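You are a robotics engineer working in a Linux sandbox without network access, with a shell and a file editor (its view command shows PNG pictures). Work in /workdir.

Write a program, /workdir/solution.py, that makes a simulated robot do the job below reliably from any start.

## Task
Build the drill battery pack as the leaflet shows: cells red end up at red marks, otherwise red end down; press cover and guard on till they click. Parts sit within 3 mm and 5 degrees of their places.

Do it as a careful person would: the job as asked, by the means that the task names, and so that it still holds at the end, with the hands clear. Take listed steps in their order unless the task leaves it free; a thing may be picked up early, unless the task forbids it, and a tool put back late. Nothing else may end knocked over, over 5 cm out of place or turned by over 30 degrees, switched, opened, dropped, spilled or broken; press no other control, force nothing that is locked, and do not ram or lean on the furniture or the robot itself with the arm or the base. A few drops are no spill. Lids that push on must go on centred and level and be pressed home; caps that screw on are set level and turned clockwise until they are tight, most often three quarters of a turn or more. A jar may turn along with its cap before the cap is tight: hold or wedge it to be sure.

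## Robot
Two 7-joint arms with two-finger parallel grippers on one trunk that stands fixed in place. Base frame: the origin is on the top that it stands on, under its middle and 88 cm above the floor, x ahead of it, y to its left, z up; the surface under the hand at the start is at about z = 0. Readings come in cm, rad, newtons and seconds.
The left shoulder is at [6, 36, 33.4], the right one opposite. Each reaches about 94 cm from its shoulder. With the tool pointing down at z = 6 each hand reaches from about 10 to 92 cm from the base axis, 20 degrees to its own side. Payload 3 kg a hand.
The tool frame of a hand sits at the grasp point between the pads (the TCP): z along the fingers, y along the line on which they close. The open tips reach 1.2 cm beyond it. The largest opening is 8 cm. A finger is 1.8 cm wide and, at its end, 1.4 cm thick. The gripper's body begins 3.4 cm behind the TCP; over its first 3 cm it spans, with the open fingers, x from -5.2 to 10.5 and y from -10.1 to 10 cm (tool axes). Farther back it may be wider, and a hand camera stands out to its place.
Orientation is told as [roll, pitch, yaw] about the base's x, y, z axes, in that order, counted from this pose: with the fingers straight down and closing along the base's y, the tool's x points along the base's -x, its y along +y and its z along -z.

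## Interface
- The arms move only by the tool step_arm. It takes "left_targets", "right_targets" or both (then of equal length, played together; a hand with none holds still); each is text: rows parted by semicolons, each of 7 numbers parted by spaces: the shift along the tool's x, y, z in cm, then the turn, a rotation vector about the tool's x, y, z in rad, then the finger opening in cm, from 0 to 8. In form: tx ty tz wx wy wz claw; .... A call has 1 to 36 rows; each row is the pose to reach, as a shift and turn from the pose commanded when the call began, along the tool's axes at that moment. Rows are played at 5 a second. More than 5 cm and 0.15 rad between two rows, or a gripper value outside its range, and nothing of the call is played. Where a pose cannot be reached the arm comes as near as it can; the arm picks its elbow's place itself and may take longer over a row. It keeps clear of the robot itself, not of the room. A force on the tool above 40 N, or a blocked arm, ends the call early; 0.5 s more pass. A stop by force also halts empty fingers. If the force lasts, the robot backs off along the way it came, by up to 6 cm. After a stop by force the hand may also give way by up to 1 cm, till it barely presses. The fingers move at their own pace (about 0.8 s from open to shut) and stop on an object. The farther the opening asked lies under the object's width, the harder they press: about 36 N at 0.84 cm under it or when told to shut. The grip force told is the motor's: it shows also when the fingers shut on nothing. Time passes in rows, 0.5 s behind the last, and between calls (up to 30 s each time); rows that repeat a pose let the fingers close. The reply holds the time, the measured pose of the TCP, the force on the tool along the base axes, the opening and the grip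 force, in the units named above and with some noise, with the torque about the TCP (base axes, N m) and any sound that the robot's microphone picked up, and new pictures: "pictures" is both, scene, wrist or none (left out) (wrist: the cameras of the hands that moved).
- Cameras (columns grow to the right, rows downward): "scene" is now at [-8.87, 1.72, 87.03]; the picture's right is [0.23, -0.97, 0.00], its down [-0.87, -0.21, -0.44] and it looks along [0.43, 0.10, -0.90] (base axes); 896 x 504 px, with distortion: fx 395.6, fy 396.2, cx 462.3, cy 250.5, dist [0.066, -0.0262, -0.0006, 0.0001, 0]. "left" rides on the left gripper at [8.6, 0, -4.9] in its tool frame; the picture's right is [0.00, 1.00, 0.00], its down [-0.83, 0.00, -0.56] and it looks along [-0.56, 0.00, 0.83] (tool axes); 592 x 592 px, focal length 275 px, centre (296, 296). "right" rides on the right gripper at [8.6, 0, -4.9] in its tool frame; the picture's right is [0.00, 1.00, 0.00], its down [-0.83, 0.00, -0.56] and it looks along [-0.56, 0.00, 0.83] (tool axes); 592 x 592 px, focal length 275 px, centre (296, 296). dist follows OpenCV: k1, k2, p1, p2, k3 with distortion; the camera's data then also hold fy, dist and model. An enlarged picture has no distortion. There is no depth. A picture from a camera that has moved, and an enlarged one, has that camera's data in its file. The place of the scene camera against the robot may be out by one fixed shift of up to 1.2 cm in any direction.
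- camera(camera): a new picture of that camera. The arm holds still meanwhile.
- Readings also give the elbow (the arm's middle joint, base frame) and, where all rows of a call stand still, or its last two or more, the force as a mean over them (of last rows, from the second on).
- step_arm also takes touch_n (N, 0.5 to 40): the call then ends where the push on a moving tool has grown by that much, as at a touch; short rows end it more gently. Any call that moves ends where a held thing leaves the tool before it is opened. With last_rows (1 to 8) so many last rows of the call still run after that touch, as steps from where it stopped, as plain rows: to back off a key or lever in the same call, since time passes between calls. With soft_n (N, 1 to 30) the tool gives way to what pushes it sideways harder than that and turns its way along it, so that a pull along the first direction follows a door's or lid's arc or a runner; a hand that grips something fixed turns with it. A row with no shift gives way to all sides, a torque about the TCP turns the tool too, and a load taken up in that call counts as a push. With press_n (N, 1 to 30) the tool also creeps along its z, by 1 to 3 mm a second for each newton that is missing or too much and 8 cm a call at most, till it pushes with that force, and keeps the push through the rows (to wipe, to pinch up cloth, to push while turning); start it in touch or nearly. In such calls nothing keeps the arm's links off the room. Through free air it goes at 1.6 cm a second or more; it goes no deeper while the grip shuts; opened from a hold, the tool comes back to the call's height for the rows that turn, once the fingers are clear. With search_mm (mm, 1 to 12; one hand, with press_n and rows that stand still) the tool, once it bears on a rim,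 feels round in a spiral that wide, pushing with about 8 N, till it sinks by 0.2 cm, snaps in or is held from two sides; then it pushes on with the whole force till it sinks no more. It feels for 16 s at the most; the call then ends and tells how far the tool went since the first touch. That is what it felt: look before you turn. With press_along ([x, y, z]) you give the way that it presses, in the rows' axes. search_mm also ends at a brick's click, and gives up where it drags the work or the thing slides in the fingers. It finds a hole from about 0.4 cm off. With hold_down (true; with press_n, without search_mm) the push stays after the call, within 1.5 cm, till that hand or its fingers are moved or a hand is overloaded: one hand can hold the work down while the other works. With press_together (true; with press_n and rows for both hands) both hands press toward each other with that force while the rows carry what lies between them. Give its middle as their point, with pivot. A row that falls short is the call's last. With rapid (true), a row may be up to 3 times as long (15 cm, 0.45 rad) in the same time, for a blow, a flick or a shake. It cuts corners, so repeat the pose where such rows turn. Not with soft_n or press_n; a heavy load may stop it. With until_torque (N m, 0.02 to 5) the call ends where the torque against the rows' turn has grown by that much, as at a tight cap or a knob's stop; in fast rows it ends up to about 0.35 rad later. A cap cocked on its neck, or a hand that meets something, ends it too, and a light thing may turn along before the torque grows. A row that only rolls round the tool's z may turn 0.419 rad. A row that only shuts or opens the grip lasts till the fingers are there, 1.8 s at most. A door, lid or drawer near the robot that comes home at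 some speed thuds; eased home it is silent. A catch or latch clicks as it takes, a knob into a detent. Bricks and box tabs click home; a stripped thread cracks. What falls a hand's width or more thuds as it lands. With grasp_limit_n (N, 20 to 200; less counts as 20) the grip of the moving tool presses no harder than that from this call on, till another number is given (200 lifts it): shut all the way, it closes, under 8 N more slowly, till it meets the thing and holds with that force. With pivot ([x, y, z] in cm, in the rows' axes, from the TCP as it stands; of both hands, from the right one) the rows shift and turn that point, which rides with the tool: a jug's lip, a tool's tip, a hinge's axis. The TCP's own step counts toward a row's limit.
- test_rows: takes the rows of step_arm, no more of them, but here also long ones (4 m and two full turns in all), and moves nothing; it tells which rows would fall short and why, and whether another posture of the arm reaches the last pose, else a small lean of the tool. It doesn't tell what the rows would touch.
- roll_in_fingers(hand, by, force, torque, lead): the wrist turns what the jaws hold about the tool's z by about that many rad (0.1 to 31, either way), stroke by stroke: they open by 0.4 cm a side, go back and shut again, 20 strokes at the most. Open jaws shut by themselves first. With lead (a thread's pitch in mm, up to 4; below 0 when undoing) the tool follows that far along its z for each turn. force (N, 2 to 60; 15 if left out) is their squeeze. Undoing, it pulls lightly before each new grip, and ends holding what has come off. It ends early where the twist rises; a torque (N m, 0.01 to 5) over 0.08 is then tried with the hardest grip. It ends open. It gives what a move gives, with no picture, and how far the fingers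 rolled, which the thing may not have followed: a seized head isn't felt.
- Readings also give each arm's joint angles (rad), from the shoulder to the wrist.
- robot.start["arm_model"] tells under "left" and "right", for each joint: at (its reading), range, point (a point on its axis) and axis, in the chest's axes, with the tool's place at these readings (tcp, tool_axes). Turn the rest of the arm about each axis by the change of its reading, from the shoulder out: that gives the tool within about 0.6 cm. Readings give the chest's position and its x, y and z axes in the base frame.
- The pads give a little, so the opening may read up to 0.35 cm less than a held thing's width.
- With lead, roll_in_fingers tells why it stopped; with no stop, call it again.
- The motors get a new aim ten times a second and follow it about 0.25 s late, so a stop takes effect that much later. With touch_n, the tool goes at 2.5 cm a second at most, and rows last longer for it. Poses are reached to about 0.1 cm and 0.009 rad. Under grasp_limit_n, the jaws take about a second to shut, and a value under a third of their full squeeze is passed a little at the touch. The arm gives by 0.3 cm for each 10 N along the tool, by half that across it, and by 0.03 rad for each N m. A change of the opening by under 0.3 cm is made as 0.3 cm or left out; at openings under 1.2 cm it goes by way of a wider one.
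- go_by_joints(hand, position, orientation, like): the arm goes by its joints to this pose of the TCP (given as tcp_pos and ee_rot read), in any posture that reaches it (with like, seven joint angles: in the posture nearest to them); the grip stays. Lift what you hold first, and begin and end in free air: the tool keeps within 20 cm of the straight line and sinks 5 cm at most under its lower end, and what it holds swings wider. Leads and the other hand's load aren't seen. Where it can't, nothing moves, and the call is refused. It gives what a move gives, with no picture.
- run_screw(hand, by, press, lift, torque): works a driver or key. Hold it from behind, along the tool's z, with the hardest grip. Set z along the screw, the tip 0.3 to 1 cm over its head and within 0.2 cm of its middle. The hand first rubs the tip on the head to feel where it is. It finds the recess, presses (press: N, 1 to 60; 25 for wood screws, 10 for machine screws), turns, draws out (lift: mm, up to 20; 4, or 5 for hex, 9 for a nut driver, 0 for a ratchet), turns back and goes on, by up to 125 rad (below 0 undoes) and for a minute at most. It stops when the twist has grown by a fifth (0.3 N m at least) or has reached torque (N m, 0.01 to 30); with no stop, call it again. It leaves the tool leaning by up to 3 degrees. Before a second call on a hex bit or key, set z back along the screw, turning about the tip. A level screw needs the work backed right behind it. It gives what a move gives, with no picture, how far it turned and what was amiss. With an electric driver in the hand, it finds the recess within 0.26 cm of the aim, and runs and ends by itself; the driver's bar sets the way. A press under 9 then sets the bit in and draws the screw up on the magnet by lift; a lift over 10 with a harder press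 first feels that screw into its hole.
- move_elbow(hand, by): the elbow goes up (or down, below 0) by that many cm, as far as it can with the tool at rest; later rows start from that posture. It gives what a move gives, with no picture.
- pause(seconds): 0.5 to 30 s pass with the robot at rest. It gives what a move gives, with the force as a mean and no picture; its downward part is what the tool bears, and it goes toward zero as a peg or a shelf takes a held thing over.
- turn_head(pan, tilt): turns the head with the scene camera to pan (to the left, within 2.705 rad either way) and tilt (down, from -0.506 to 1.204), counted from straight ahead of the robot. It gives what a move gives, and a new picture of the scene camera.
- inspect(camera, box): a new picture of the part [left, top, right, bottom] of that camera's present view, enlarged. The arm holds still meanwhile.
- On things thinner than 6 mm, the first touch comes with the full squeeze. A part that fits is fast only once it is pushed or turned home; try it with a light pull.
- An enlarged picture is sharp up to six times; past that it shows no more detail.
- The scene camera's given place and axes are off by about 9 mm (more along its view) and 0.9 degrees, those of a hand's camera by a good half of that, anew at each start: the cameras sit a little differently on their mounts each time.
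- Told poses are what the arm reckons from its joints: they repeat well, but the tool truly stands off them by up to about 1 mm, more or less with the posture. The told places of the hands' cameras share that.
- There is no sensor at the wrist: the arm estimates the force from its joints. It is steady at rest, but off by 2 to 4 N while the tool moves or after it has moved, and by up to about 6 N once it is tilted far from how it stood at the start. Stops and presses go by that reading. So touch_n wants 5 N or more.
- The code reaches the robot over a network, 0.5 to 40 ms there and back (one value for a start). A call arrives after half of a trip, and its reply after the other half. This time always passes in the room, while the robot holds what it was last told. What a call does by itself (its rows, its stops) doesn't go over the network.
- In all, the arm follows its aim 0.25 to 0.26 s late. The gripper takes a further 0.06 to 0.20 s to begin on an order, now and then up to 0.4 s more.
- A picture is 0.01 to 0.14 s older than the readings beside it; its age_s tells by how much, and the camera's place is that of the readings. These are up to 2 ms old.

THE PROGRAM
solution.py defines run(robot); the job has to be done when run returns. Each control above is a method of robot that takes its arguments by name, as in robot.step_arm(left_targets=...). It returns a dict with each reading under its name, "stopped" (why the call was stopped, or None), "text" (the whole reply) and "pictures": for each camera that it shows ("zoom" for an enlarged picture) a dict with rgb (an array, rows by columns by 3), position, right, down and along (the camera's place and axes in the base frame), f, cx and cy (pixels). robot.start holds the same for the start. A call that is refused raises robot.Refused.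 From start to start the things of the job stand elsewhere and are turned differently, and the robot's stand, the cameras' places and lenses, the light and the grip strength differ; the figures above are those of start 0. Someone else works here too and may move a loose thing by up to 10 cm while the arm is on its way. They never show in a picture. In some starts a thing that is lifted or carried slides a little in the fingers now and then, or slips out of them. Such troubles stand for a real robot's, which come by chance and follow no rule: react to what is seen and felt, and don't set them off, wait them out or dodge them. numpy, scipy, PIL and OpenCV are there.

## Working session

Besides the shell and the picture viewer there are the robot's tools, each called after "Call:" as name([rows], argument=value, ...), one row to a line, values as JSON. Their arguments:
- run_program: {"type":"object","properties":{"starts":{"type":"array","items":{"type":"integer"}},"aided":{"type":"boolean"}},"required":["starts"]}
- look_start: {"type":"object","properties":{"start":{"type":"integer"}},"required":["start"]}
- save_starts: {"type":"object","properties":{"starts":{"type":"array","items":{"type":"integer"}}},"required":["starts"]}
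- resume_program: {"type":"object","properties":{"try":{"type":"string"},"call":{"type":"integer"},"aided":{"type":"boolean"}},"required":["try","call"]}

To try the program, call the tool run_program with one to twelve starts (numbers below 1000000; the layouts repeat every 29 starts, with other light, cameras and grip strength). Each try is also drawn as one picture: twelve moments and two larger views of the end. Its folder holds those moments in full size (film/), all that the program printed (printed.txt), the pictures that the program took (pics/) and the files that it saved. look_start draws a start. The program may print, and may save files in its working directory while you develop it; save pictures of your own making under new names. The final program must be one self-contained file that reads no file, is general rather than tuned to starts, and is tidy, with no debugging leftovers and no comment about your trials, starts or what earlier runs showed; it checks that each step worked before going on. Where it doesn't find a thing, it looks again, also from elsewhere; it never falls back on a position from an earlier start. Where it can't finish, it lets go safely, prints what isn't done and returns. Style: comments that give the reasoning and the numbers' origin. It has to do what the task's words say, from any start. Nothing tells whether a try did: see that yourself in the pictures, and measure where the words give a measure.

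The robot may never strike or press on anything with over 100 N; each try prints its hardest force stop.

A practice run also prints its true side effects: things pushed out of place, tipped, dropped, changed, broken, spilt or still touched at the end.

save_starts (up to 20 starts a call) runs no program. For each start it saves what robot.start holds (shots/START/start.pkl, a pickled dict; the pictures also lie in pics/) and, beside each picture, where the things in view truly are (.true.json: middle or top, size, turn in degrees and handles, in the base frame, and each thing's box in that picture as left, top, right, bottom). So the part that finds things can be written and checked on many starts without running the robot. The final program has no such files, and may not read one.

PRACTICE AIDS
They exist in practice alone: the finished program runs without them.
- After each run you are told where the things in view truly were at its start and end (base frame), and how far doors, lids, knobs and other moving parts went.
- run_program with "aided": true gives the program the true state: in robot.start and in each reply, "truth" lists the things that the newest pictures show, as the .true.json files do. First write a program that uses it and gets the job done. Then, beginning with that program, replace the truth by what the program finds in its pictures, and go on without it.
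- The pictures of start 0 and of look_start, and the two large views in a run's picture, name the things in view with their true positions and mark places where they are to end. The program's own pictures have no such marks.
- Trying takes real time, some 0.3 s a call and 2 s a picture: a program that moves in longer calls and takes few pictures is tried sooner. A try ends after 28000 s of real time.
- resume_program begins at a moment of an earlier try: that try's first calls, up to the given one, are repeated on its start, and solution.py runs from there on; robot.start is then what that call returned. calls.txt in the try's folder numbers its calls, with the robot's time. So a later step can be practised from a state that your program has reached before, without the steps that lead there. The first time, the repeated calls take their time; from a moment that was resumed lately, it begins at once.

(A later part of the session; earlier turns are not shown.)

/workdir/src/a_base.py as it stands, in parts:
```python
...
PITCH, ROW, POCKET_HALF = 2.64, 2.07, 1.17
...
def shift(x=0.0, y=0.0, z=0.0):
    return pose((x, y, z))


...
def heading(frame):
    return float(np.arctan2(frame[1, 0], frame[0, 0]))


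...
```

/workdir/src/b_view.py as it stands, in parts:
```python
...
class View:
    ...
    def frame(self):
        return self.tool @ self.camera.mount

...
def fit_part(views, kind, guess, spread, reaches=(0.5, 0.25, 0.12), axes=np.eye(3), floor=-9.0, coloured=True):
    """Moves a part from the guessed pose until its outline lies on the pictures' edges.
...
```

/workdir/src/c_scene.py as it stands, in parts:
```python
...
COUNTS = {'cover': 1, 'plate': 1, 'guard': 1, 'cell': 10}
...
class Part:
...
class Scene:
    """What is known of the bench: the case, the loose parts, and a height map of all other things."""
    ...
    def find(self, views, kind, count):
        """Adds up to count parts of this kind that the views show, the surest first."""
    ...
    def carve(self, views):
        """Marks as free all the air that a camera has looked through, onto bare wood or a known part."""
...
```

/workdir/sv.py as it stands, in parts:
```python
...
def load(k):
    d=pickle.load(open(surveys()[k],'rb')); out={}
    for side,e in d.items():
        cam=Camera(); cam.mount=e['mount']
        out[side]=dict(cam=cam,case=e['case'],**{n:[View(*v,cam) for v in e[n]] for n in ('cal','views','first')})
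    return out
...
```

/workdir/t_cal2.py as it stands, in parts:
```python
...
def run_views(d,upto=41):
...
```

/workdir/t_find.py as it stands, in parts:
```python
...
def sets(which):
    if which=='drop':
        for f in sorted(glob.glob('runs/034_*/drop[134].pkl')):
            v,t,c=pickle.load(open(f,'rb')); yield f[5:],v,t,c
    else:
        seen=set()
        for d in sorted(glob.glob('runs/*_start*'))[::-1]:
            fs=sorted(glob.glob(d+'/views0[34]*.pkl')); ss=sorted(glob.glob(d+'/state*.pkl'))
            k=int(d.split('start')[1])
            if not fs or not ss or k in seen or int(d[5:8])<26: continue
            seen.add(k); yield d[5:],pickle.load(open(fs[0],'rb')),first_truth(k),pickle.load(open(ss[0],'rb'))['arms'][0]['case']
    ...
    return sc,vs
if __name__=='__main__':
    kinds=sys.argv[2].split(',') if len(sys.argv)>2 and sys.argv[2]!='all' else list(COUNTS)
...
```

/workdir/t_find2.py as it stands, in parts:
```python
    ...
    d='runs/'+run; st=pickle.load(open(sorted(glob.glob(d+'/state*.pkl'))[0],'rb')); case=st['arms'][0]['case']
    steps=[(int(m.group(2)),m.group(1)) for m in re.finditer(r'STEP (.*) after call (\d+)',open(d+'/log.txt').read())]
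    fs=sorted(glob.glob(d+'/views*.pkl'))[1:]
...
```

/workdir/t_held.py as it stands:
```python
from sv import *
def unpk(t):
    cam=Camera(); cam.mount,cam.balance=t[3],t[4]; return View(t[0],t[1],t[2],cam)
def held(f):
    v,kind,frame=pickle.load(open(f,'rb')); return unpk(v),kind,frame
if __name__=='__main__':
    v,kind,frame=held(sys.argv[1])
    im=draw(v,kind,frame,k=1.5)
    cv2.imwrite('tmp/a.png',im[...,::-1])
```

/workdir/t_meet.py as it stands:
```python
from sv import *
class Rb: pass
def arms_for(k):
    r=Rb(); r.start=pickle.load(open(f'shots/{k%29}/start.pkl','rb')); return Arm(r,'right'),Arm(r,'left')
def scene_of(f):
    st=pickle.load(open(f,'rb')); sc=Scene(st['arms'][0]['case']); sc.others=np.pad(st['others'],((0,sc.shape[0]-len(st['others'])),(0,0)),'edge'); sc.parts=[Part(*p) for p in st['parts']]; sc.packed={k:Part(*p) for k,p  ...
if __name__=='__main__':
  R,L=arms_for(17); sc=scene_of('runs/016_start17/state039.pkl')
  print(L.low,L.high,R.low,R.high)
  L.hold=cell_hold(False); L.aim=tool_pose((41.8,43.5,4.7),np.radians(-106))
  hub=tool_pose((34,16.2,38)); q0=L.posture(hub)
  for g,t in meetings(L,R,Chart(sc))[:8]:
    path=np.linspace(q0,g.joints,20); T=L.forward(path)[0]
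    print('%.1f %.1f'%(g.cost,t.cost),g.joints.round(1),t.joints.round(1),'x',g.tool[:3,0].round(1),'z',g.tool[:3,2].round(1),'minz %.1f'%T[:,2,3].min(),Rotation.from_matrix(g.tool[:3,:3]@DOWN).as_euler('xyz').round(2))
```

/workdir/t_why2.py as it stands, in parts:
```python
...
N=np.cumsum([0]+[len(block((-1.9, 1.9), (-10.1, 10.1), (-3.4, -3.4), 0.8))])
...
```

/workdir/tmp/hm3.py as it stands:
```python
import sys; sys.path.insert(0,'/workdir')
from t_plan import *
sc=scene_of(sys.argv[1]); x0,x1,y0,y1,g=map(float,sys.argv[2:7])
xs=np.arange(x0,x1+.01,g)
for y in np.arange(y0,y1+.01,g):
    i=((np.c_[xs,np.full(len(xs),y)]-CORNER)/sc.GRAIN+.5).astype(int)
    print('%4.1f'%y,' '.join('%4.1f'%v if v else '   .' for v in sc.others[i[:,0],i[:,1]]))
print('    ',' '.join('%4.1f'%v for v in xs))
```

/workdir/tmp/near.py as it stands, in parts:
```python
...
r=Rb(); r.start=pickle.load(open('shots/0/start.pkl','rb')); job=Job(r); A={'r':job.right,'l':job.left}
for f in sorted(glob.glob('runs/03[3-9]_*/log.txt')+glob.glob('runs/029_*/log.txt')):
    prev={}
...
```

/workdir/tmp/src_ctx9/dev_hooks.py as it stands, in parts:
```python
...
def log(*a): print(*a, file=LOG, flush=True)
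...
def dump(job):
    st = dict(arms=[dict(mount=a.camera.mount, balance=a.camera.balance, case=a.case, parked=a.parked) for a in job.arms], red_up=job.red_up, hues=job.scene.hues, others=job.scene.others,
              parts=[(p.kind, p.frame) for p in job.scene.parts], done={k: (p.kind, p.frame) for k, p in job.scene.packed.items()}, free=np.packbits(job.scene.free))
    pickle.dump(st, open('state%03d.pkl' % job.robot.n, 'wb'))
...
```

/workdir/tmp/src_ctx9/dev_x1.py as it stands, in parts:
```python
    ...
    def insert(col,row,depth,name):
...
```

```bash
cd /workdir && head -20 t_find.py; cat sv.py | head -30; cat > t_mid.py <<'E'
# t_mid.py RUN N... : state after the mid-job surveys viewsN.pkl -> tmp/mid/RUN/state.pkl
from t_find import *
import re
def mid(run,ns):
    d='runs/'+run; st=pickle.load(open(sorted(glob.glob(d+'/state*.pkl'))[0],'rb')); case=st['arms'][0]['case']
    steps=[(int(m.group(2)),m.group(1)) for m in re.finditer(r'STEP (.*) after call (\d+)',open(d+'/log.txt').read())]
    done=list(dict.fromkeys(s for c,s in steps if c<ns[0]))[:-1]; sc=Scene(case); sc.hues=st['hues']
    sc.free=np.unpackbits(st['free'])[:sc.free.size].reshape(sc.free.shape).astype(bool)
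    for s in done:
        if s[0]=='(': c,r=eval(s); sc.packed[c,r]=Part('cell',case@shift(c*PITCH,r*ROW,.15))
        else: sc.packed[s]=Part(s,case@shift(z={'plate':2.3,'cover':-1.1}[s]))
    vs=[unpk(t) for n in ns for t in pickle.load(open(f'{d}/views{n:03d}.pkl','rb'))]
    for kind,k in COUNTS.items(): sc.find(vs,kind,k-sum(p.kind==kind for p in sc.packed.values()))
    sc.carve(vs)
    print([(p.kind[:2],*p.frame[:3,3].round(1).tolist(),p.frame[:3,2].round(2).tolist()) for p in sc.parts])
    st.update(others=sc.others,parts=[(p.kind,p.frame) for p in sc.parts],done={k:(p.kind,p.frame) for k,p in sc.packed.items()},free=np.packbits(sc.free))
    os.makedirs(f'tmp/mid/{run}',exist_ok=True); pickle.dump(st,open(f'tmp/mid/{run}/state.pkl','wb'))
if __name__=='__main__': mid(sys.argv[1],[int(a) for a in sys.argv[2:]])
E
python t_mid.py 039_start199 237; python tmp/hm3.py tmp/mid/039_start199/state.pkl 43 50 11 23 0.5; python t_why2.py tmp/mid/039_start199/state.pkl 45 17.7
```

```text
# t_find.py [drop|first] [kinds] [filter] : finder against the truth
from t_held import *
import json
NAMES={'pack cell':'cell','link plate':'plate','pack cover':'cover','contact guard':'guard'}
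TOP={'cell':0,'plate':2.25,'cover':3.6,'guard':.75}
def first_truth(k):
    out={}
    for f in glob.glob(f'shots/{k%29}/pics/*.true.json'):
        d=json.load(open(f))
        for t in d.get('things',d):
            if t['name'] in NAMES: out[t['name'],tuple(np.round(t['centre']))]=t
    return list(out.values())
def sets(which):
    if which=='drop':
        for f in sorted(glob.glob('runs/034_*/drop[134].pkl')):
            v,t,c=pickle.load(open(f,'rb')); yield f[5:],v,t,c
    else:
        seen=set()
        for d in sorted(glob.glob('runs/*_start*'))[::-1]:
            fs=sorted(glob.glob(d+'/views0[34]*.pkl')); ss=sorted(glob.glob(d+'/state*.pkl'))
import pickle,glob,sys,time,os
exec(''.join(open(f).read() for f in sorted(glob.glob('/workdir/src/[a-e]_*.py'))))
from mont import mont
np.set_printoptions(precision=3,suppress=True,linewidth=200)
NOM=pose(CAMERA_PLACE,CAMERA_AXES)
def surveys():
    out={}
    for f in sorted(glob.glob('/workdir/runs/*/survey.pkl')):
        if int(f.split('/')[-2][:3])>=13: out[int(f.split('start')[-1].split('/')[0])]=f
    return out
def load(k):
    d=pickle.load(open(surveys()[k],'rb')); out={}
    for side,e in d.items():
        cam=Camera(); cam.mount=e['mount']
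        out[side]=dict(cam=cam,case=e['case'],**{n:[View(*v,cam) for v in e[n]] for n in ('cal','views','first')})
    return out
def draw(v,kind,frame,k=2,col=(0,255,255),im=None):
    if im is None: im=cv2.resize(v.raw,None,fx=k,fy=k,interpolation=cv2.INTER_CUBIC)
    for p,_,_ in outline_of(kind,apply(inverse(frame),v.frame[:3,3]),v.focal):
        for u in (v.project(apply(frame,p))+.5)*k:
            if abs(u).max()<1e4: cv2.circle(im,(int(u[0]),int(u[1])),1,col,-1)
    return im

def saved(run,name,mount=None):
    pic,tool,op,m=pickle.load(open(f'/workdir/runs/{run}/{name}.pkl','rb'))
    cam=Camera(); cam.mount=m if mount is None else mount
    return View(pic,tool,op,cam)
[('co', 37.4, -9.2, 0.9, [0.0, -0.0, 1.0]), ('pl', 21.2, -11.5, 1.0, [-0.13, -0.01, 0.99]), ('gu', 35.7, 8.8, 1.0, [-0.0, -0.0, 1.0]), ('ce', 45.1, 17.7, 1.2, [0.53, 0.85, 0.0])]
11.0    .    .    .    .    .    .    .    .    .  7.2  7.5 33.0 33.0 33.0 33.0
11.5    .    .    .    .    .    .    .    .    .    .  5.2 33.0 33.0 33.0 33.0
12.0    .    .    .    .    .    .    .    .    .    .    . 33.0 33.0 33.0 33.0
12.5    .    .    .    .    .    .    .    .    .    .    . 33.0 33.0 33.0 33.0
13.0    .    .    .    .    .    .    .    .    .    .    . 33.0 33.0 33.0 33.0
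13.5    .    .    .    .    .    .    .    .    .    .    . 33.0 33.0 33.0 33.0
14.0    .    .    .    .    .    .    .    .    .    .    . 33.0 33.0 33.0 33.0
14.5    .    .    .    .    .    .    .  7.5  7.5  7.5  7.5 33.0 33.0 33.0 33.0
15.0    .    .    .    .    .    .    .  7.8  8.0  8.0  8.5 33.0 33.0 33.0 33.0
15.5    .    .    .    .    .    .    .  7.8  8.0  8.0  9.0 33.0 33.0 33.0 33.0
16.0    .    .    .    .    .    .    .  7.8  7.8  7.8  9.0 18.0 18.0 18.0 18.0
16.5    .    .    .    .    .    .    .  7.2  7.2  7.2  8.2 18.0 18.0 18.0 18.0
17.0    .    .    .    .    .    .    .    .    .    .    . 17.0 17.0 17.0 17.0
17.5    .    .    .    .    .    .    .    .    .    .    . 17.0 17.0 17.0 17.0
18.0    .    .    .    .    .    .    .    .    .    .    . 16.0 16.0 16.0 16.0
18.5    .    .    .    .    .    .    .    .    .    .    . 13.0 15.0 15.0 15.0
19.0    .    .    .    .    .    .    .    .    .    .    . 13.0 15.0 15.0 15.0
19.5    .    .    .    .    .    .    .    .    .    .    . 13.0 13.0 14.0 14.0
20.0    .    .    .    .    .    .    .    .    .    .    . 12.0 13.0 13.0 13.0
20.5    .    .    .    .    .    .    .    .    .    .    . 11.0 12.0 12.0 13.0
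21.0    .    .    .    .    .    .    .    .    .    .    .    . 11.0 12.0 12.0
21.5    .    .    .    .    .    .    .    .    .    .    .    .    .    .    .
22.0    .    .    .    .    .    .    .    .    .    .    .    .    .    .    .
22.5    .    .    .    .    .    .    .    .    .    .    .    .    .    .    .
23.0    .    .    .    .    .    .    .    .    .    .    .    .    .    .    .
     43.0 43.5 44.0 44.5 45.0 45.5 46.0 46.5 47.0 47.5 48.0 48.5 49.0 49.5 50.0
51.6 hold 1.6+0.0 gap 1.4 [43.9 15.9  1.8] z [ 0.29  0.32 -0.9 ] x [-0.4 -0.8 -0.4] fing 0 {'cam': 1, 'box': 2, 'flange': 1, 'body': 0} r crowd 0.0 strain 0.0 link 1 | l crowd 0.0 strain 1.0 link 1
52.8 hold 2.8+0.0 gap 1.4 [43.9 15.9  2.1] z [ 0.29  0.32 -0.9 ] x [-0.4 -0.8 -0.4] fing 0 {'cam': 2, 'box': 2, 'flange': 1, 'body': 0} r crowd 0.0 strain 0.0 link 2 | l crowd 0.0 strain 1.0 link 2
53.5 hold 3.3+0.2 gap 2.6 [44.  16.6  1.7] z [ 0.3   0.21 -0.93] x [-0.6 -0.7 -0.4] fing 0 {'cam': 1, 'box': 2, 'flange': 1, 'body': 0} r crowd 0.0 strain 0.1 link 2 | l crowd 0.0 strain 0.5 link 2
53.6 hold 3.6+0.0 gap 1.4 [43.9 15.9  2.3] z [ 0.29  0.32 -0.9 ] x [-0.4 -0.8 -0.4] fing 0 {'cam': 2, 'box': 3, 'flange': 1, 'body': 0} r crowd 0.0 strain 0.0 link 2 | l crowd 0.0 strain 1.0 link 2
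54.1 hold 3.9+0.2 gap 2.6 [43.8 16.4  1.7] z [ 0.3   0.21 -0.93] x [-0.6 -0.7 -0.4] fing 0 {'cam': 1, 'box': 2, 'flange': 2, 'body': 0} r crowd 0.0 strain 0.1 link 2 | l crowd 0.0 strain 0.6 link 2
54.1 hold 4.1+0.0 gap 8.0 [42.3 17.8  1.5] z [ 0.2   0.17 -0.97] x [-0.5 -0.8 -0.2] fing 0 {'cam': 4, 'box': 5, 'flange': 2, 'body': 0} r crowd 0.0 strain 0.0 link 3 | l crowd 0.0 strain 0.4 link 3
54.2 hold 4.1+0.0 gap 8.0 [42.3 18.   1.5] z [ 0.21  0.15 -0.97] x [-0.6 -0.8 -0.2] fing 0 {'cam': 4, 'box': 5, 'flange': 3, 'body': 0} r crowd 0.0 strain 0.0 link 3 | l crowd 0.0 strain 0.3 link 3
54.2 hold 4.1+0.0 gap 8.0 [42.3 17.6  1.5] z [ 0.18  0.18 -0.97] x [-0.4 -0.9 -0.2] fing 0 {'cam': 4, 'box': 5, 'flange': 2, 'body': 0} r crowd 0.0 strain 0.0 link 3 | l crowd 0.0 strain 0.4 link 3
54.2 hold 3.2+1.0 gap 2.6 [43.9 16.9  1.7] z [ 0.3   0.12 -0.95] x [-0.8 -0.6 -0.3] fing 0 {'cam': 3, 'box': 2, 'flange': 2, 'body': 0} r crowd 0.0 strain 0.1 link 3 | l crowd 0.0 strain 0.3 link 3
54.2 hold 4.2+0.0 gap 8.0 [43.1 17.2  1.6] z [ 0.23  0.23 -0.95] x [-0.5 -0.8 -0.3] fing 0 {'cam': 3, 'box': 4, 'flange': 1, 'body': 0} r crowd 0.0 strain 0.0 link 3 | l crowd 0.0 strain 0.5 link 3
54.2 hold 4.2+0.0 gap 8.0 [42.2 17.8  1.5] z [ 0.23  0.23 -0.95] x [-0.5 -0.8 -0.3] fing 0 {'cam': 2, 'box': 5, 'flange': 3, 'body': 0} r crowd 0.0 strain 0.0 link 3 | l crowd 0.0 strain 0.5 link 3
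54.2 hold 3.3+1.0 gap 2.6 [43.9 16.9  1.7] z [ 0.33  0.14 -0.93] x [-0.7 -0.6 -0.4] fing 0 {'cam': 2, 'box': 2, 'flange': 3, 'body': 0} r crowd 0.0 strain 0.1 link 3 | l crowd 0.0 strain 0.3 link 3
54.2 hold 4.2+0.0 gap 8.0 [42.3 18.   1.7] z [ 0.19  0.25 -0.95] x [-0.6 -0.8 -0.3] fing 0 {'cam': 3, 'box': 5, 'flange': 2, 'body': 0} r crowd 0.0 strain 0.0 link 3 | l crowd 0.0 strain 0.5 link 3
54.2 hold 4.2+0.0 gap 8.0 [43.  17.4  1.6] z [ 0.25  0.21 -0.95] x [-0.5 -0.8 -0.3] fing 0 {'cam': 3, 'box': 4, 'flange': 2, 'body': 0} r crowd 0.0 strain 0.0 link 3 | l crowd 0.0 strain 0.5 link 3
```

```bash
cd /workdir && cat > tmp/hs.py <<'E'
import glob,re,numpy as np
rows=[]
for f in sorted(glob.glob('runs/03[89]_*/log.txt')):
    route=None; held=[]
    for l in open(f):
        if l.startswith(' route'): route=l; held=[]
        m=re.match(r'  held (\S+) \(\d+\) \[(.*?)\] \[(.*?)\]',l)
        if m: held.append(np.r_[float(m[1]),np.array(m[2].split(),float),np.array(m[3].split(),float)])
        m=re.match(r'  lowered (\S+) \[(.*?)\]',l)
        if m and route and ' cell ' in route and held:
            a=re.findall(r'([lr]) c\S+ tilt(\S+) yaw(\S+)',route)
            rows.append((f[5:-8],a[0][0]+a[1][0],float(a[1][1]),float(m[1]),held[-1],np.array(m[2].split(),float))); held=[]
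import collections
by=collections.defaultdict(list)
for r in rows: by[r[0],r[1][1]].append(r)
for k,v in by.items():
    d=np.array([r[4] for r in v if r[1][0]==r[1][1]]); 
    if len(d): print(k,len(v),'caught',sum(r[3]>.5 for r in v),'median delta',np.median(d[:,1:4],0).round(2),'sd',d[:,1:4].std(0).round(2), ' '.join('%s%.2f%s'%(r[1],r[4][1],'*' if r[3]>.5 else '') for r in v))
print(len(rows),sum(r[3]>.5 for r in rows))
E
python tmp/hs.py
```

```text
('038_start178', 'r') 9 caught 0 median delta [ 0.1   0.01 -0.08] sd [0.03 0.01 0.04] rr0.04 rr0.06 rr0.09 rr0.12 rr0.08 rr0.13 rr0.14 rr0.11 lr-0.04
('038_start178', 'l') 1 caught 1 median delta [ 0.18  0.   -0.12] sd [0. 0. 0.] ll0.18*
('038_start179', 'r') 8 caught 0 median delta [ 0.16 -0.02 -0.09] sd [0.04 0.01 0.05] rr0.12 rr0.15 rr0.16 rr0.14 rr0.05 rr0.20 rr0.17 lr-0.06
('038_start179', 'l') 2 caught 0 median delta [ 0.15  0.01 -0.09] sd [0.01 0.   0.04] ll0.14 ll0.17
('038_start180', 'r') 9 caught 1 median delta [ 0.12 -0.01 -0.07] sd [0.03 0.01 0.03] rr0.08 rr0.09 rr0.14 rr0.08 rr0.15 rr0.11 rr0.14 rr0.13 lr0.01*
('038_start180', 'l') 1 caught 1 median delta [ 0.14 -0.   -0.13] sd [0. 0. 0.] ll0.14*
('038_start185', 'r') 8 caught 0 median delta [ 0.06  0.02 -0.03] sd [0.03 0.   0.03] rr0.01 rr0.06 rr0.08 rr0.04 rr0.06 rr0.04 rr0.10 lr-0.02
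('038_start185', 'l') 2 caught 1 median delta [ 0.04  0.02 -0.  ] sd [0. 0. 0.] ll0.04* rl-0.01
('038_start186', 'r') 10 caught 0 median delta [ 0.13  0.02 -0.1 ] sd [0.05 0.01 0.03] rr0.11 rr0.09 rr0.16 rr0.15 rr0.20 rr0.11 rr0.24 rr0.09 lr0.02 lr-0.05
('038_start189', 'r') 9 caught 6 median delta [ 0.12  0.   -0.06] sd [0.01 0.01 0.02] rr0.13 rr0.10* rr0.12* rr0.10* rr0.12 rr0.13 lr-0.03* lr-0.02* lr-0.01*
('038_start189', 'l') 1 caught 0 median delta [ 0.14 -0.   -0.12] sd [0. 0. 0.] ll0.14
('038_start190', 'r') 8 caught 8 median delta [ 0.11 -0.   -0.09] sd [0.04 0.01 0.01] rr0.10* rr0.07* rr0.18* rr0.12* rr0.14* rr0.09* lr0.01* lr-0.11*
('038_start190', 'l') 2 caught 1 median delta [ 0.11  0.08 -0.11] sd [0.03 0.06 0.03] ll0.14 ll0.08*
('038_start191', 'r') 8 caught 4 median delta [ 0.11  0.   -0.05] sd [0.05 0.   0.03] rr0.06 rr0.05* rr0.15 rr0.11* rr0.12* rr0.04 rr0.20 lr-0.07*
('038_start191', 'l') 3 caught 0 median delta [ 0.17  0.   -0.16] sd [0.02 0.   0.02] ll0.17 ll0.20 ll0.14
('039_start195', 'r') 10 caught 10 median delta [ 0.2  -0.02 -0.13] sd [0.04 0.01 0.03] rr0.21* rr0.11* rr0.18* rr0.21* rr0.16* rr0.20* rr0.26* rr0.21* lr-0.04* rr0.16*
('039_start195', 'l') 1 caught 0 median delta [ 0.2  -0.01 -0.07] sd [0. 0. 0.] ll0.20
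('039_start196', 'r') 9 caught 5 median delta [ 0.02 -0.    0.05] sd [0.04 0.01 0.03] rr-0.05* rr-0.00* rr0.03* rr0.01* rr-0.01* rr0.03 rr0.08 rr0.10 lr0.01
('039_start196', 'l') 1 caught 0 median delta [ 0.19  0.06 -0.12] sd [0. 0. 0.] ll0.19
('039_start197', 'r') 9 caught 7 median delta [ 0.12  0.   -0.1 ] sd [0.04 0.01 0.02] rr0.08 rr0.10* rr0.11* rr0.14* rr0.19 rr0.12* lr-0.01* lr-0.00* rr0.15*
('039_start197', 'l') 1 caught 0 median delta [ 0.16  0.01 -0.15] sd [0. 0. 0.] ll0.16
('039_start198', 'r') 8 caught 5 median delta [ 0.06  0.02 -0.02] sd [0.03 0.01 0.02] rr0.03 rr0.06* rr0.02* rr0.09* rr0.08* rr0.06 rr0.11 lr-0.02*
('039_start198', 'l') 2 caught 0 median delta [ 0.06  0.03 -0.03] sd [0. 0. 0.] ll0.06 rl-0.05
('039_start199', 'r') 9 caught 5 median delta [ 0.14  0.01 -0.1 ] sd [0.04 0.   0.03] rr0.11* rr0.09* rr0.18* rr0.14* rr0.17* rr0.12 rr0.23 rr0.15 lr-0.02
('039_start210', 'r') 8 caught 4 median delta [ 0.12  0.01 -0.08] sd [0.02 0.01 0.03] rr0.11 rr0.13* rr0.10* rr0.08* rr0.10* rr0.16 rr0.15 rr0.12
('039_start212', 'r') 10 caught 5 median delta [ 0.12 -0.02 -0.07] sd [0.03 0.01 0.03] rr0.10* rr0.09* rr0.18* rr0.13* rr0.15* rr0.11 rr0.17 rr0.12 lr-0.04 lr-0.05
('039_start213', 'r') 6 caught 5 median delta [ 0.08 -0.01 -0.07] sd [0.05 0.   0.03] rr0.08 rr0.06* rr0.19* rr0.04* rr0.11* lr-0.05*
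('039_start213', 'l') 4 caught 0 median delta [ 0.06  0.02 -0.05] sd [0. 0. 0.] ll0.07 rl-0.06 rl-0.06 rl-0.04
('039_start217', 'r') 9 caught 7 median delta [ 0.15 -0.02 -0.1 ] sd [0.04 0.01 0.04] rr0.11* rr0.13* rr0.19* rr0.15* rr0.18* rr0.13* rr0.21 lr0.02* lr-0.07
('039_start217', 'l') 1 caught 0 median delta [ 0.08 -0.   -0.04] sd [0. 0. 0.] ll0.08
('039_start218', 'r') 10 caught 8 median delta [ 0.15  0.   -0.13] sd [0.04 0.01 0.05] rr0.17* rr0.09* rr0.16* rr0.10* rr0.18* rr0.09* rr0.21 rr0.14 lr-0.05* lr-0.08*
('039_start221', 'r') 7 caught 6 median delta [ 0.09  0.01 -0.06] sd [0.04 0.   0.01] rr0.07 rr0.15* rr0.09* rr0.07* rr0.10* rr0.11* rr0.02*
('039_start221', 'l') 3 caught 0 median delta [ 0.14  0.02 -0.1 ] sd [0. 0. 0.] ll0.14 rl-0.05 rl-0.02
191 90
```

```bash
cd /workdir && sed -n '/^ found/,$p' runs/039_start206/log.txt | cut -c1-250 | sed -n 1,110p
```

```text
 found True [('co', 38.0, -6.2, 1.0), ('pl', 22.8, -16.4, 1.0), ('gu', 44.4, 13.6, 0.96), ('ce', 32.3, 29.2, 1.0), ('ce', 36.4, 20.0, 1.0), ('ce', 32.3, 34.4, 1.0), ('ce', 38.5, 44.8, 1.0), ('ce', 32.3, 44.8, 1.0), ('ce', 38.5, 39.6, 1.0), ('ce', 38.
 route 19.5 guard [44.4 13.6  0.5] [0.28 0.02 0.96] l c7.6 tilt0.25 yaw19 gap 8 -> l c1.5 tilt0.25 yaw-0
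  #41 86.5 go_b r [ 34.01 -16.22  38.01] o7.99 F [3.4, 2.9, -1.4] q [ 0.6 -0.4 -0.1  2.3  0.2  1.6  0.5]  
  #42 89.5 go_b r [ 27.94 -55.77  48.03] o7.99 F [1.0, 1.7, -0.7] q [-0.7 -0.8  0.   2.4  0.   1.6 -0.7]  
  #43 92.8 go_b l [42.79 14.21 39.98] o7.99 F [-1.9, 2.3, 0.3] q [ 0.8 -0.5 -0.1  2.4 -0.3  1.1  1.1]  
  #44 95.7 step l [42.72 14.19  8.64] o7.99 F [-3.1, 3.2, -1.3] q [ 0.6  0.2 -0.2  2.7 -0.9  0.2  1.6]  
  #45 camera
  refit 0.98 [-0.13   0.116  0.127] [0.03  0.012 0.018]
  #47 99.2 step l [42.61 14.22  2.76] o7.99 F [-2.2, 3.6, 1.6] q [ 0.9  0.4 -0.4  2.6 -1.1  0.1  2. ] {'touch_n': 8} 
  #48 100.7 step l [42.62 14.22  2.75] o0.00 F [-2.0, 3.6, 1.3] q [ 0.9  0.4 -0.4  2.6 -1.1  0.1  2. ]  
  #49 102.2 step l [42.62 14.22  2.74] o7.99 F [-2.2, 3.6, 1.3] q [ 0.9  0.4 -0.4  2.6 -1.1  0.1  2. ]  
 TROUBLE the left hand did not get hold of the guard
  #51 105.2 step l [42.56 14.24 40.02] o7.99 F [-2.7, 0.8, -2.0] q [ 0.8 -0.5 -0.2  2.4 -0.4  1.1  1.2]  
  #52 108.5 go_b l [28.02 55.82 48.01] o7.99 F [0.8, 0.7, -1.6] q [-0.7 -0.8  0.   2.4  0.   1.6 -0.7]  
  #53 110.5 go_b r [ 33.99 -16.16  38.01] o7.99 F [0.7, -0.4, -0.8] q [-0.3 -0.9  0.7  2.5  0.5  1.4  0.1]  
  #54 113.3 go_b r [33.86 12.9  30.  ] o7.99 F [2.9, -1.1, -0.6] q [ 1.   0.3 -0.1  1.8  0.5  1.5  0.8]  
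  #55 inspect
  cells [0.0, 0.01, 0.0, 0.01, 0.0, 0.0, 0.01, 0.0, 0.0, 0.0, 0.0, 0.01, 0.0, 0.0, 0.0, 0.02, 0.0, 0.0, 0.0, 0.0] 0
  #57 114.9 step r [33.82 12.91 40.05] o7.99 F [0.9, 1.1, -3.0] q [ 0.9  0.2 -0.1  1.6  0.5  1.7  0.8]  
  #58 119.5 go_b r [40.84 25.9  39.98] o7.99 F [-0.5, -2.2, -0.3] q [ 1.   0.5  0.1  1.2 -0.1  1.4 -2. ]  
  #59 camera
  #60 121.7 go_b r [39.35  7.91 30.03] o7.99 F [0.3, 2.1, 0.1] q [ 0.6  0.   0.3  2.1 -0.   1.  -2.2]  
  #61 camera
  #62 123.3 go_b r [ 37.81 -13.13  30.03] o7.99 F [0.1, -1.9, -0.4] q [ 0.6 -0.4 -0.   2.6 -0.   1.  -1.9]  
  #63 camera
  #64 127.5 go_b r [27.9  -9.08 37.96] o7.99 F [1.7, 1.5, -0.9] q [ 0.7 -0.4  0.   2.4  0.3  1.6  0.7]  
  #65 camera
  #66 129.5 go_b r [25.82 20.94 38.03] o7.99 F [1.6, 0.3, -2.7] q [0.9 0.3 0.3 1.6 0.3 1.5 1.1]  
  #67 camera
 found True [('co', 37.9, -6.2, 1.0), ('pl', 22.8, -16.4, 1.0), ('gu', 45.0, 15.0, 1.0), ('ce', 38.3, 39.9, 0.98), ('ce', 32.4, 29.1, 1.0), ('ce', 36.4, 19.9, 1.0), ('ce', 32.4, 44.8, 1.0), ('ce', 32.3, 34.4, 1.0), ('ce', 32.3, 24.0, -1.0), ('ce', 32
 route 26.7 guard [45. 15.  0.] [-0.  0.  1.] l c12.6 tilt0.45 yaw-1 gap 1.4 -> l c8.9 tilt0.45 yaw-90
  #68 161.1 go_b r [ 33.97 -16.23  37.96] o7.99 F [2.2, 1.6, -1.9] q [ 0.6 -0.4 -0.1  2.3  0.2  1.6  0.5]  
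  #69 164.2 go_b r [ 27.99 -55.82  47.98] o7.99 F [1.8, -1.4, -0.6] q [-0.7 -0.8  0.   2.4  0.   1.6 -0.7]  
  #70 167.2 go_b l [44.23 14.97 40.01] o7.99 F [-2.0, 1.5, 0.7] q [ 0.7 -0.6 -0.1  2.6 -0.4  0.8  0.8]  
  #71 170.8 step l [44.22 15.04  8.31] o4.79 F [-1.5, 0.8, -0.6] q [-0.6  0.4  0.9  2.6 -1.9  0.4  2.1]  
  #72 camera
  refit 0.85 [0.368 0.086 0.008] [-0.002  0.     0.015]
  #74 174.3 step l [44.58 15.09  2.36] o4.79 F [-2.0, 2.5, 1.0] q [-0.7  0.8  1.   2.5 -2.1  0.7  2.1] {'touch_n': 8} 
  #75 175.6 step l [44.58 15.09  2.35] o3.30 F [-2.1, 2.4, 0.8] q [-0.7  0.8  1.   2.5 -2.1  0.7  2.1]  
  #76 178.4 step l [40.99 15.05  3.55] o3.30 F [-0.6, 2.1, -0.9] q [-0.9  1.   1.2  2.7 -2.1  1.   2. ] {'touch_n': 8} 
 ASIDE
  #78 181.6 step l [41.03 15.11 39.98] o3.27 F [-1.5, 1.8, -2.9] q [-1.4  1.1  2.3  2.6 -1.1  1.4  1.4]  
  go_by_joints REFUSED it found no way there; nothing moved left [46.9 34.2 30. ] [ 0.   -0.45 -1.57] [-0.2 -0.3  0.1  2.5  0.6  1.1 -2. ]
  go_by_joints REFUSED it found no way there; nothing moved left [34.  16.2 38. ] [-0.   -0.45  0.  ] [ 0.7 -0.9  0.   2.8 -0.4  0.9  0.9]
  go_by_joints REFUSED it found no way there; nothing moved left [34.  16.2 38. ] [-0.   -0.45  0.  ] [ 0.7 -0.9  0.   2.8 -0.4  0.9  0.9]
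  go_by_joints REFUSED it found no way there; nothing moved left [34.  16.2 38. ] [-0.   -0.45  0.  ] [ 0.7 -0.9  0.   2.8 -0.4  0.9  0.9]
  go_by_joints REFUSED it found no way there; nothing moved left [34.  16.2 40. ] [-0.   -0.45  0.  ] [ 0.7 -0.9  0.   2.8 -0.3  1.   0.9]
  go_by_joints REFUSED it found no way there; nothing moved left [46.9 34.2 30. ] [ 0.   -0.45 -1.57] [-0.2 -0.3  0.1  2.5  0.6  1.1 -2. ]
  go_by_joints REFUSED it found no way there; nothing moved left [34.  16.2 38. ] [ 0.   -0.45 -1.57] [ 0.1 -0.9  0.3  2.7  0.7  1.2 -1.5]
  go_by_joints REFUSED it found no way there; nothing moved left [34.  16.2 38. ] [ 0.   -0.45 -1.57] [ 0.1 -0.9  0.3  2.7  0.7  1.2 -1.5]
  go_by_joints REFUSED it found no way there; nothing moved left [34.  16.2 38. ] [ 0.   -0.45 -1.57] [ 0.1 -0.9  0.3  2.7  0.7  1.2 -1.5]
  go_by_joints REFUSED it found no way there; nothing moved left [34.  16.2 40. ] [ 0.   -0.45 -1.57] [ 0.  -0.9  0.3  2.7  0.7  1.3 -1.5]
  go_by_joints REFUSED it found no way there; nothing moved left [46.9 34.2 30. ] [ 0.   -0.45 -1.57] [-0.2 -0.3  0.1  2.5  0.6  1.1 -2. ]
  go_by_joints REFUSED it found no way there; nothing moved left [34.  16.2 38. ] [-0. -0.  0.] [ 0.6 -0.7 -0.   2.6 -0.   1.2  0.6]
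  go_by_joints REFUSED it found no way there; nothing moved left [34.  16.2 38. ] [-0. -0.  0.] [ 0.6 -0.7 -0.   2.6 -0.   1.2  0.6]
  go_by_joints REFUSED it found no way there; nothing moved left [34.  16.2 38. ] [-0. -0.  0.] [ 0.6 -0.7 -0.   2.6 -0.   1.2  0.6]
  go_by_joints REFUSED it found no way there; nothing moved left [34.  16.2 40. ] [-0. -0.  0.] [ 0.6 -0.7 -0.   2.5 -0.   1.3  0.6]
  go_by_joints REFUSED it found no way there; nothing moved left [46.9 34.2 30. ] [ 0.   -0.45 -1.57] [-0.2 -0.3  0.1  2.5  0.6  1.1 -2. ]
  #80 184.5 step l [33.99 16.26 37.93] o3.27 F [0.0, 0.6, 0.5] q [-1.5  1.2  2.5  2.7 -1.1  1.5  1.4]  
  #81 move_elbow
 TROUBLE the left hand has no clear way
 ASIDE
  #83 187.2 step l [33.94 16.21 39.97] o3.27 F [-1.8, 0.8, -2.4] q [-1.9  1.   2.7  2.7 -0.8  1.2  1.2]  
  go_by_joints REFUSED it found no way there; nothing moved left [46.9 34.2 30. ] [ 0.   -0.45 -1.57] [-0.2 -0.3  0.1  2.5  0.6  1.1 -2. ]
  go_by_joints REFUSED it found no way there; nothing moved left [46.9 34.2 40. ] [ 0.   -0.45 -1.57] [-0.2 -0.4  0.1  2.4  0.5  1.3 -1.9]
  go_by_joints REFUSED it found no way there; nothing moved left [34.  16.2 38. ] [ 0.   -0.45  0.  ] [ 0.1 -1.1  0.6  2.8  0.4  0.9  0.3]
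  go_by_joints REFUSED it found no way there; nothing moved left [34.  16.2 38. ] [ 0.   -0.45  0.  ] [ 0.1 -1.1  0.6  2.8  0.4  0.9  0.3]
  go_by_joints REFUSED it found no way there; nothing moved left [34.  16.2 38. ] [ 0.   -0.45  0.  ] [ 0.1 -1.1  0.6  2.8  0.4  0.9  0.3]
  go_by_joints REFUSED it found no way there; nothing moved left [34.  16.2 40. ] [ 0.   -0.45  0.  ] [ 0.1 -1.1  0.6  2.8  0.4  1.   0.3]
  go_by_joints REFUSED it found no way there; nothing moved left [46.9 34.2 30. ] [ 0.   -0.45 -1.57] [-0.2 -0.3  0.1  2.5  0.6  1.1 -2. ]
  go_by_joints REFUSED it found no way there; nothing moved left [46.9 34.2 40. ] [ 0.   -0.45 -1.57] [-0.2 -0.4  0.1  2.4  0.5  1.3 -1.9]
  go_by_joints REFUSED it found no way there; nothing moved left [34.  16.2 38. ] [ 0.   -0.45 -1.57] [ 0.1 -0.9  0.3  2.7  0.7  1.2 -1.5]
  go_by_joints REFUSED it found no way there; nothing moved left [34.  16.2 38. ] [ 0.   -0.45 -1.57] [ 0.1 -0.9  0.3  2.7  0.7  1.2 -1.5]
  go_by_joints REFUSED it found no way there; nothing moved left [34.  16.2 38. ] [ 0.   -0.45 -1.57] [ 0.1 -0.9  0.3  2.7  0.7  1.2 -1.5]
  go_by_joints REFUSED it found no way there; nothing moved left [34.  16.2 40. ] [ 0.   -0.45 -1.57] [ 0.  -0.9  0.3  2.7  0.7  1.3 -1.5]
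  go_by_joints REFUSED it found no way there; nothing moved left [46.9 34.2 30. ] [ 0.   -0.45 -1.57] [-0.2 -0.3  0.1  2.5  0.6  1.1 -2. ]
  go_by_joints REFUSED it found no way there; nothing moved left [46.9 34.2 40. ] [ 0.   -0.45 -1.57] [-0.2 -0.4  0.1  2.4  0.5  1.3 -1.9]
  go_by_joints REFUSED it found no way there; nothing moved left [34.  16.2 38. ] [-0. -0.  0.] [ 0.6 -0.7 -0.   2.6 -0.   1.2  0.6]
  go_by_joints REFUSED it found no way there; nothing moved left [34.  16.2 38. ] [-0. -0.  0.] [ 0.6 -0.7 -0.   2.6 -0.   1.2  0.6]
  go_by_joints REFUSED it found no way there; nothing moved left [34.  16.2 38. ] [-0. -0.  0.] [ 0.6 -0.7 -0.   2.6 -0.   1.2  0.6]
  go_by_joints REFUSED it found no way there; nothing moved left [34.  16.2 40. ] [-0. -0.  0.] [ 0.6 -0.7 -0.   2.5 -0.   1.3  0.6]
  go_by_joints REFUSED it found no way there; nothing moved left [46.9 34.2 30. ] [ 0.   -0.45 -1.57] [-0.2 -0.3  0.1  2.5  0.6  1.1 -2. ]
  go_by_joints REFUSED it found no way there; nothing moved left [46.9 34.2 40. ] [ 0.   -0.45 -1.57] [-0.2 -0.4  0.1  2.4  0.5  1.3 -1.9]
  #85 189.7 step l [34.05 16.2  37.99] o3.27 F [-1.8, 1.7, 2.0] q [-1.8  1.   2.7  2.8 -0.8  1.2  1.3]  
  #86 move_elbow
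 TROUBLE the left hand has no clear way
 ASIDE
  #88 192.1 step l [34.02 16.18 39.99] o3.27 F [-2.1, 1.5, -2.5] q [-2.   1.   2.8  2.7 -0.7  1.1  1.2]  
  go_by_joints REFUSED it found no way there; nothing moved left [46.9 34.2 30. ] [ 0.   -0.45 -1.57] [-0.2 -0.3  0.1  2.5  0.6  1.1 -2. ]
  go_by_joints REFUSED it found no way there; nothing moved left [46.9 34.2 40. ] [ 0.   -0.45 -1.57] [-0.2 -0.4  0.1  2.4  0.5  1.3 -1.9]
  go_by_joints REFUSED it found no way there; nothing moved left [34.  16.2 38. ] [ 0.   -0.45  0.  ] [ 0.  -1.1  0.6  2.8  0.5  1.   0.3]
  go_by_joints REFUSED it found no way there; nothing moved left [34.  16.2 38. ] [ 0.   -0.45  0.  ] [ 0.  -1.1  0.6  2.8  0.5  1.   0.3]
  go_by_joints REFUSED it found no way there; nothing moved left [34.  16.2 38. ] [ 0.   -0.45  0.  ] [ 0.  -1.1  0.6  2.8  0.5  1.   0.3]
  go_by_joints REFUSED it found no way there; nothing moved left [34.  16.2 40. ] [ 0.   -0.45  0.  ] [ 0.  -1.1  0.6  2.8  0.4  1.   0.3]
  go_by_joints REFUSED it found no way there; nothing moved left [46.9 34.2 30. ] [ 0.   -0.45 -1.57] [-0.2 -0.3  0.1  2.5  0.6  1.1 -2. ]
  go_by_joints REFUSED it found no way there; nothing moved left [46.9 34.2 40. ] [ 0.   -0.45 -1.57] [-0.2 -0.4  0.1  2.4  0.5  1.3 -1.9]
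  go_by_joints REFUSED it found no way there; nothing moved left [34.  16.2 38. ] [ 0.   -0.45 -1.57] [ 0.1 -0.9  0.3  2.7  0.7  1.2 -1.5]
  go_by_joints REFUSED it found no way there; nothing moved left [34.  16.2 38. ] [ 0.   -0.45 -1.57] [ 0.1 -0.9  0.3  2.7  0.7  1.2 -1.5]
  go_by_joints REFUSED it found no way there; nothing moved left [34.  16.2 38. ] [ 0.   -0.45 -1.57] [ 0.1 -0.9  0.3  2.7  0.7  1.2 -1.5]
  go_by_joints REFUSED it found no way there; nothing moved left [34.  16.2 40. ] [ 0.   -0.45 -1.57] [ 0.  -0.9  0.3  2.7  0.7  1.3 -1.5]
  go_by_joints REFUSED it found no way there; nothing moved left [46.9 34.2 30. ] [ 0.   -0.45 -1.57] [-0.2 -0.3  0.1  2.5  0.6  1.1 -2. ]
  go_by_joints REFUSED it found no way there; nothing moved left [46.9 34.2 40. ] [ 0.   -0.45 -1.57] [-0.2 -0.4  0.1  2.4  0.5  1.3 -1.9]
  go_by_joints REFUSED it found no way there; nothing moved left [34.  16.2 38. ] [-0. -0.  0.] [ 0.6 -0.7 -0.   2.6 -0.   1.2  0.6]
  go_by_joints REFUSED it found no way there; nothing moved left [34.  16.2 38. ] [-0. -0.  0.] [ 0.6 -0.7 -0.   2.6 -0.   1.2  0.6]
  go_by_joints REFUSED it found no way there; nothing moved left [34.  16.2 38. ] [-0. -0.  0.] [ 0.6 -0.7 -0.   2.6 -0.   1.2  0.6]
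  go_by_joints REFUSED it found no way there; nothing moved left [34.  16.2 40. ] [-0. -0.  0.] [ 0.6 -0.7 -0.   2.5 -0.   1.3  0.6]
  go_by_joints REFUSED it found no way there; nothing moved left [46.9 34.2 30. ] [ 0.   -0.45 -1.57] [-0.2 -0.3  0.1  2.5  0.6  1.1 -2. ]
  go_by_joints REFUSED it found no way there; nothing moved left [46.9 34.2 40. ] [ 0.   -0.45 -1.57] [-0.2 -0.4  0.1  2.4  0.5  1.3 -1.9]
  #90 194.5 step l [34.04 16.21 37.99] o3.27 F [-2.5, 2.0, 1.9] q [-1.9  1.   2.7  2.8 -0.8  1.1  1.2]  
  #91 move_elbow
```

```bash
cd /workdir && cat > tmp/hs2.py <<'E'
import glob,re,numpy as np,sys,pickle
for f in sorted(glob.glob(sys.argv[1]+'/log.txt')):
    route=None; held=None; pos=None; low=None; out=[]; step=None; cal=[]
    for l in open(f):
        if l.startswith(' cal'): cal.append(l.strip()[:62])
        if l.startswith('STEP'): step=l[5:12]
        if l.startswith(' route'): route=l; low=None
        m=re.match(r'  held (\S+) \(\d+\) \[(.*?)\] \[(.*?)\]',l)
        if m: held=np.array(m[2].split(),float)
        m=re.match(r'  #\d+ \S+ step ([lr]) \[(.*?)\]',l)
        if m: pos=np.array(m[2].split(),float)
        m=re.match(r'  lowered (\S+) \[(.*?)\]',l)
        if m and route and ' cell ' in route:
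            a=re.findall(r'([lr]) c\S+ tilt(\S+) yaw(\S+)',route); low=pos
            out.append('%s %s t%s y%4s held %s low %s'%(step,a[0][0]+a[1][0],a[1][1],a[1][2],held.round(2),m[1]))
        if l.startswith('  pushed') and low is not None and ' cell ' in route: out[-1]+='  -> moved %s'%(pos-low).round(2)
    print(f,cal); print('\n'.join(out))
E
python tmp/hs2.py 'runs/039_start195'; python tmp/hs2.py 'runs/038_start190';  python tmp/hs2.py 'runs/038_start186'; python tmp/hs2.py 'runs/039_start218'; grep -m3 search_mm runs/039_start195/log.txt | cut -c1-600
```

```text
runs/039_start195/log.txt ['cal left [27.838 13.037  3.286] -1.5720281890252386 [ 0.288  0', 'cal right [27.871 13.003  3.317] -1.5705274672323757 [ 0.324  ']
(-2, 1) rr t0.00 y   0 held [ 0.21 -0.02 -0.15] low 2.00  -> moved [-0.15 -0.28 -1.91]
(-1, 1) rr t0.00 y  90 held [ 0.11 -0.02 -0.13] low 2.12  -> moved [-0.02 -0.47 -1.98]
(0, 1)  rr t0.00 y  90 held [ 0.18 -0.02 -0.13] low 2.11  -> moved [-0.01 -0.43 -1.97]
(1, 1)  rr t0.00 y  90 held [ 0.21 -0.02 -0.15] low 2.14  -> moved [-0.15 -0.56 -2.  ]
(2, 1)  rr t0.00 y  90 held [ 0.16 -0.01 -0.12] low 2.12  -> moved [-0.16 -0.45 -2.02]
(-2, -1 rr t0.00 y-180 held [ 0.2  -0.03 -0.16] low 2.14  -> moved [-0.27 -0.38 -2.  ]
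(-1, -1 rr t0.25 y -90 held [ 0.26 -0.01 -0.13] low 2.15  -> moved [-0.04 -0.25 -1.98]
(0, -1) rr t0.25 y -90 held [ 0.21 -0.01 -0.18] low 2.10  -> moved [-0.1  -0.13 -1.92]
(1, -1) lr t0.00 y -90 held [-0.04 -0.02  0.12] low 2.12  -> moved [-0.05 -0.43 -2.01]
(2, -1) ll t0.65 y -90 held [ 0.2  -0.01 -0.07] low 0.17
(2, -1) rr t0.00 y  90 held [ 0.16 -0.03 -0.08] low 2.09  -> moved [ 0.02 -0.41 -1.97]
runs/038_start190/log.txt ['cal left [27.814 13.018  3.297] -1.5710759496113815 [ 0.298 -0', 'cal right [27.81  13.028  3.321] -1.5698809519990444 [ 0.032 -']
(-2, 1) rr t0.00 y   0 held [ 0.1  -0.01 -0.06] low 1.89  -> moved [ 0.01 -0.3  -1.8 ]
(-1, 1) rr t0.00 y  90 held [ 0.07 -0.01 -0.09] low 2.00  -> moved [-0.03 -0.11 -1.92]
(0, 1)  rr t0.00 y  90 held [ 0.18  0.   -0.1 ] low 1.99  -> moved [-0.01 -0.11 -1.91]
(1, 1)  rr t0.00 y  90 held [ 0.12 -0.01 -0.08] low 1.98  -> moved [ 0.04 -0.1  -1.9 ]
(2, 1)  rr t0.25 y  90 held [ 0.14  0.01 -0.1 ] low 1.95  -> moved [-0.05  0.03 -1.84]
(-2, -1 rr t0.25 y   0 held [ 0.09 -0.   -0.08] low 1.86  -> moved [-0.04 -0.28 -1.75]
(-1, -1 lr t0.00 y  90 held [ 0.   -0.02  0.04] low 2.10  -> moved [-0.04 -0.32 -2.03]
(0, -1) ll t0.45 y -90 held [ 0.14  0.02 -0.13] low 0.17
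(1, -1) lr t0.00 y -90 held [-0.11 -0.02  0.18] low 2.10  -> moved [ 0.07 -0.22 -2.01]
(2, -1) ll t0.65 y -90 held [ 0.08  0.15 -0.08] low 2.03  -> moved [ 0.22 -0.08 -1.89]
runs/038_start186/log.txt ['cal left [27.79  13.007  3.231] -1.571808869935554 [-0.259 -0.', 'cal right [27.787 13.05   3.341] -1.5715078980816353 [-0.411  ']
(-2, 1) rr t0.00 y  -0 held [ 0.11  0.02 -0.12] low 0.07
(-1, 1) rr t0.00 y  90 held [ 0.09  0.02 -0.04] low 0.11
(0, 1)  rr t0.00 y  90 held [ 0.16  0.01 -0.11] low 0.07
(1, 1)  rr t0.25 y  90 held [ 0.15  0.02 -0.1 ] low 0.12
(2, 1)  rr t0.00 y  90 held [ 0.2   0.02 -0.09] low 0.07
(-2, -1 rr t0.25 y  -0 held [ 0.11  0.01 -0.1 ] low 0.12
(-1, -1 rr t0.25 y -90 held [ 0.24  0.01 -0.12] low 0.15
(0, -1) rr t0.20 y -90 held [ 0.09  0.03 -0.05] low 0.06
(1, -1) lr t0.00 y  90 held [0.02 0.02 0.14] low 0.09
(2, -1) lr t0.00 y  90 held [-0.05  0.02  0.08] low 0.07
runs/039_start218/log.txt ['cal left [27.836 13.002  3.305] -1.5727072911444255 [-0.255  0', 'cal right [27.832 13.021  3.334] -1.5689639841224048 [ 0.339  ']
(-2, 1) rr t0.00 y   0 held [ 0.17  0.01 -0.16] low 1.88  -> moved [-0.06 -0.14 -1.76]
(-1, 1) rr t0.00 y  90 held [ 0.09  0.01 -0.06] low 1.91  -> moved [ 0.11 -0.2  -1.8 ]
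(0, 1)  rr t0.00 y  90 held [ 0.16  0.   -0.14] low 1.97  -> moved [-0.01 -0.12 -1.88]
(1, 1)  rr t0.00 y  90 held [ 0.1   0.   -0.07] low 1.85  -> moved [ 0.06 -0.24 -1.74]
(2, 1)  rr t0.00 y  90 held [ 0.18  0.01 -0.15] low 2.03  -> moved [-0.04 -0.14 -1.93]
(-2, -1 rr t0.00 y-180 held [ 0.09  0.   -0.04] low 1.84  -> moved [ 0.13 -0.19 -1.74]
(-1, -1 rr t0.25 y -90 held [ 0.21 -0.   -0.15] low 0.14
(0, -1) rr t0.25 y -90 held [ 0.14  0.02 -0.11] low 0.15
(1, -1) lr t0.00 y -90 held [-0.05  0.02  0.11] low 1.94  -> moved [-0.03 -0.05 -1.85]
(2, -1) lr t0.00 y  90 held [-0.08 -0.    0.11] low 1.90  -> moved [-0.05 -0.08 -1.8 ]
  #52 118.8 step r [29.96 18.02  4.81] o2.19 F [-6.8, -4.3, 9.1] q [ 1.1  0.6  0.   2.  -0.   0.5  1.2] {'press_n': 10, 'search_mm': 3} the right tool went since the first touch: [-0.12, -0.33, -0.02]
  #69 147.5 step r [29.85 15.3   4.87] o2.19 F [-0.8, 0.4, 2.3] q [ 1.2  0.5 -0.   2.1  0.   0.5 -0.5] {'press_n': 10, 'search_mm': 3} the right tool went since the first touch: [-0.09, -0.49, -1.99] | stopped in row 3 (right hand): it sank and bears again, or is held from two sides; the commanded pose is now the measured one
  #84 173.0 step r [29.91 12.76  4.87] o2.16 F [-1.1, -0.9, 2.0] q [ 1.1  0.5  0.   2.2 -0.   0.4 -0.4] {'press_n': 10, 'search_mm': 3} the right tool went since the first touch: [-0.03, -0.46, -1.99] | stopped in row 3 (right hand): it sank and bears again, or is held from two sides; the commanded pose is now the measured one
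```

```bash
cd /workdir && cat > tmp/cs.py <<'E'
import sys; sys.path.insert(0,'/workdir')
from t_cal2 import *
for run in sys.argv[1:]:
    d='runs/'+run; st=pickle.load(open(sorted(glob.glob(d+'/state*.pkl'))[0],'rb')); case=st['arms'][0]['case']
    L=open(d+'/log.txt').read().split('\n'); n=[int(re.match(r'  #(\d+)',L[i-1])[1]) for i,l in enumerate(L) if l.startswith('  cells')][-1]
    try: vs=run_views(d,n)
    except Exception as e: print(run,'err',e); continue
    v=vs[-1]; v.camera.mount=st['arms'][0]['mount']; v.camera.balance=st['arms'][0]['balance']
    f,sh=fit_part([v],'case',case,[.5,.5,.02,.003,.003,.05],(0.5,0.25,0.12,0.08))
    print(run,len(vs),v.tool[:3,3],'share %.2f'%sh,(f-case)[:3,3],'%.4f'%(heading(f)-heading(case)))
E
ls runs/039_start195/pics | wc -l; python tmp/cs.py 039_start195 038_start190 038_start186 039_start218 038_start179 039_start217 2>&1 | tail; cat runs/039_start195/printed.txt | head
```

```text
102
039_start195 41 [33.9  13.03 29.99] share 0.64 [-0.022 -0.3    0.041] -0.0013
038_start190 47 [33.77 13.03 39.98] share 0.56 [ 0.033 -0.1    0.016] 0.0012
038_start186 40 [33.82 13.06 30.03] share 0.68 [0.038 0.074 0.025] 0.0011
039_start218 40 [33.82 13.   30.  ] share 0.71 [ 0.091 -0.076  0.026] -0.0027
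038_start179 39 [33.68 12.88 30.  ] share 0.69 [ 0.008 -0.099  0.014] 0.0008
039_start217 47 [33.84 13.   40.01] share 0.67 [ 0.126 -0.034  0.012] -0.0011
Trouble: the left hand has no room to set the cell down.
The pack is built.
```

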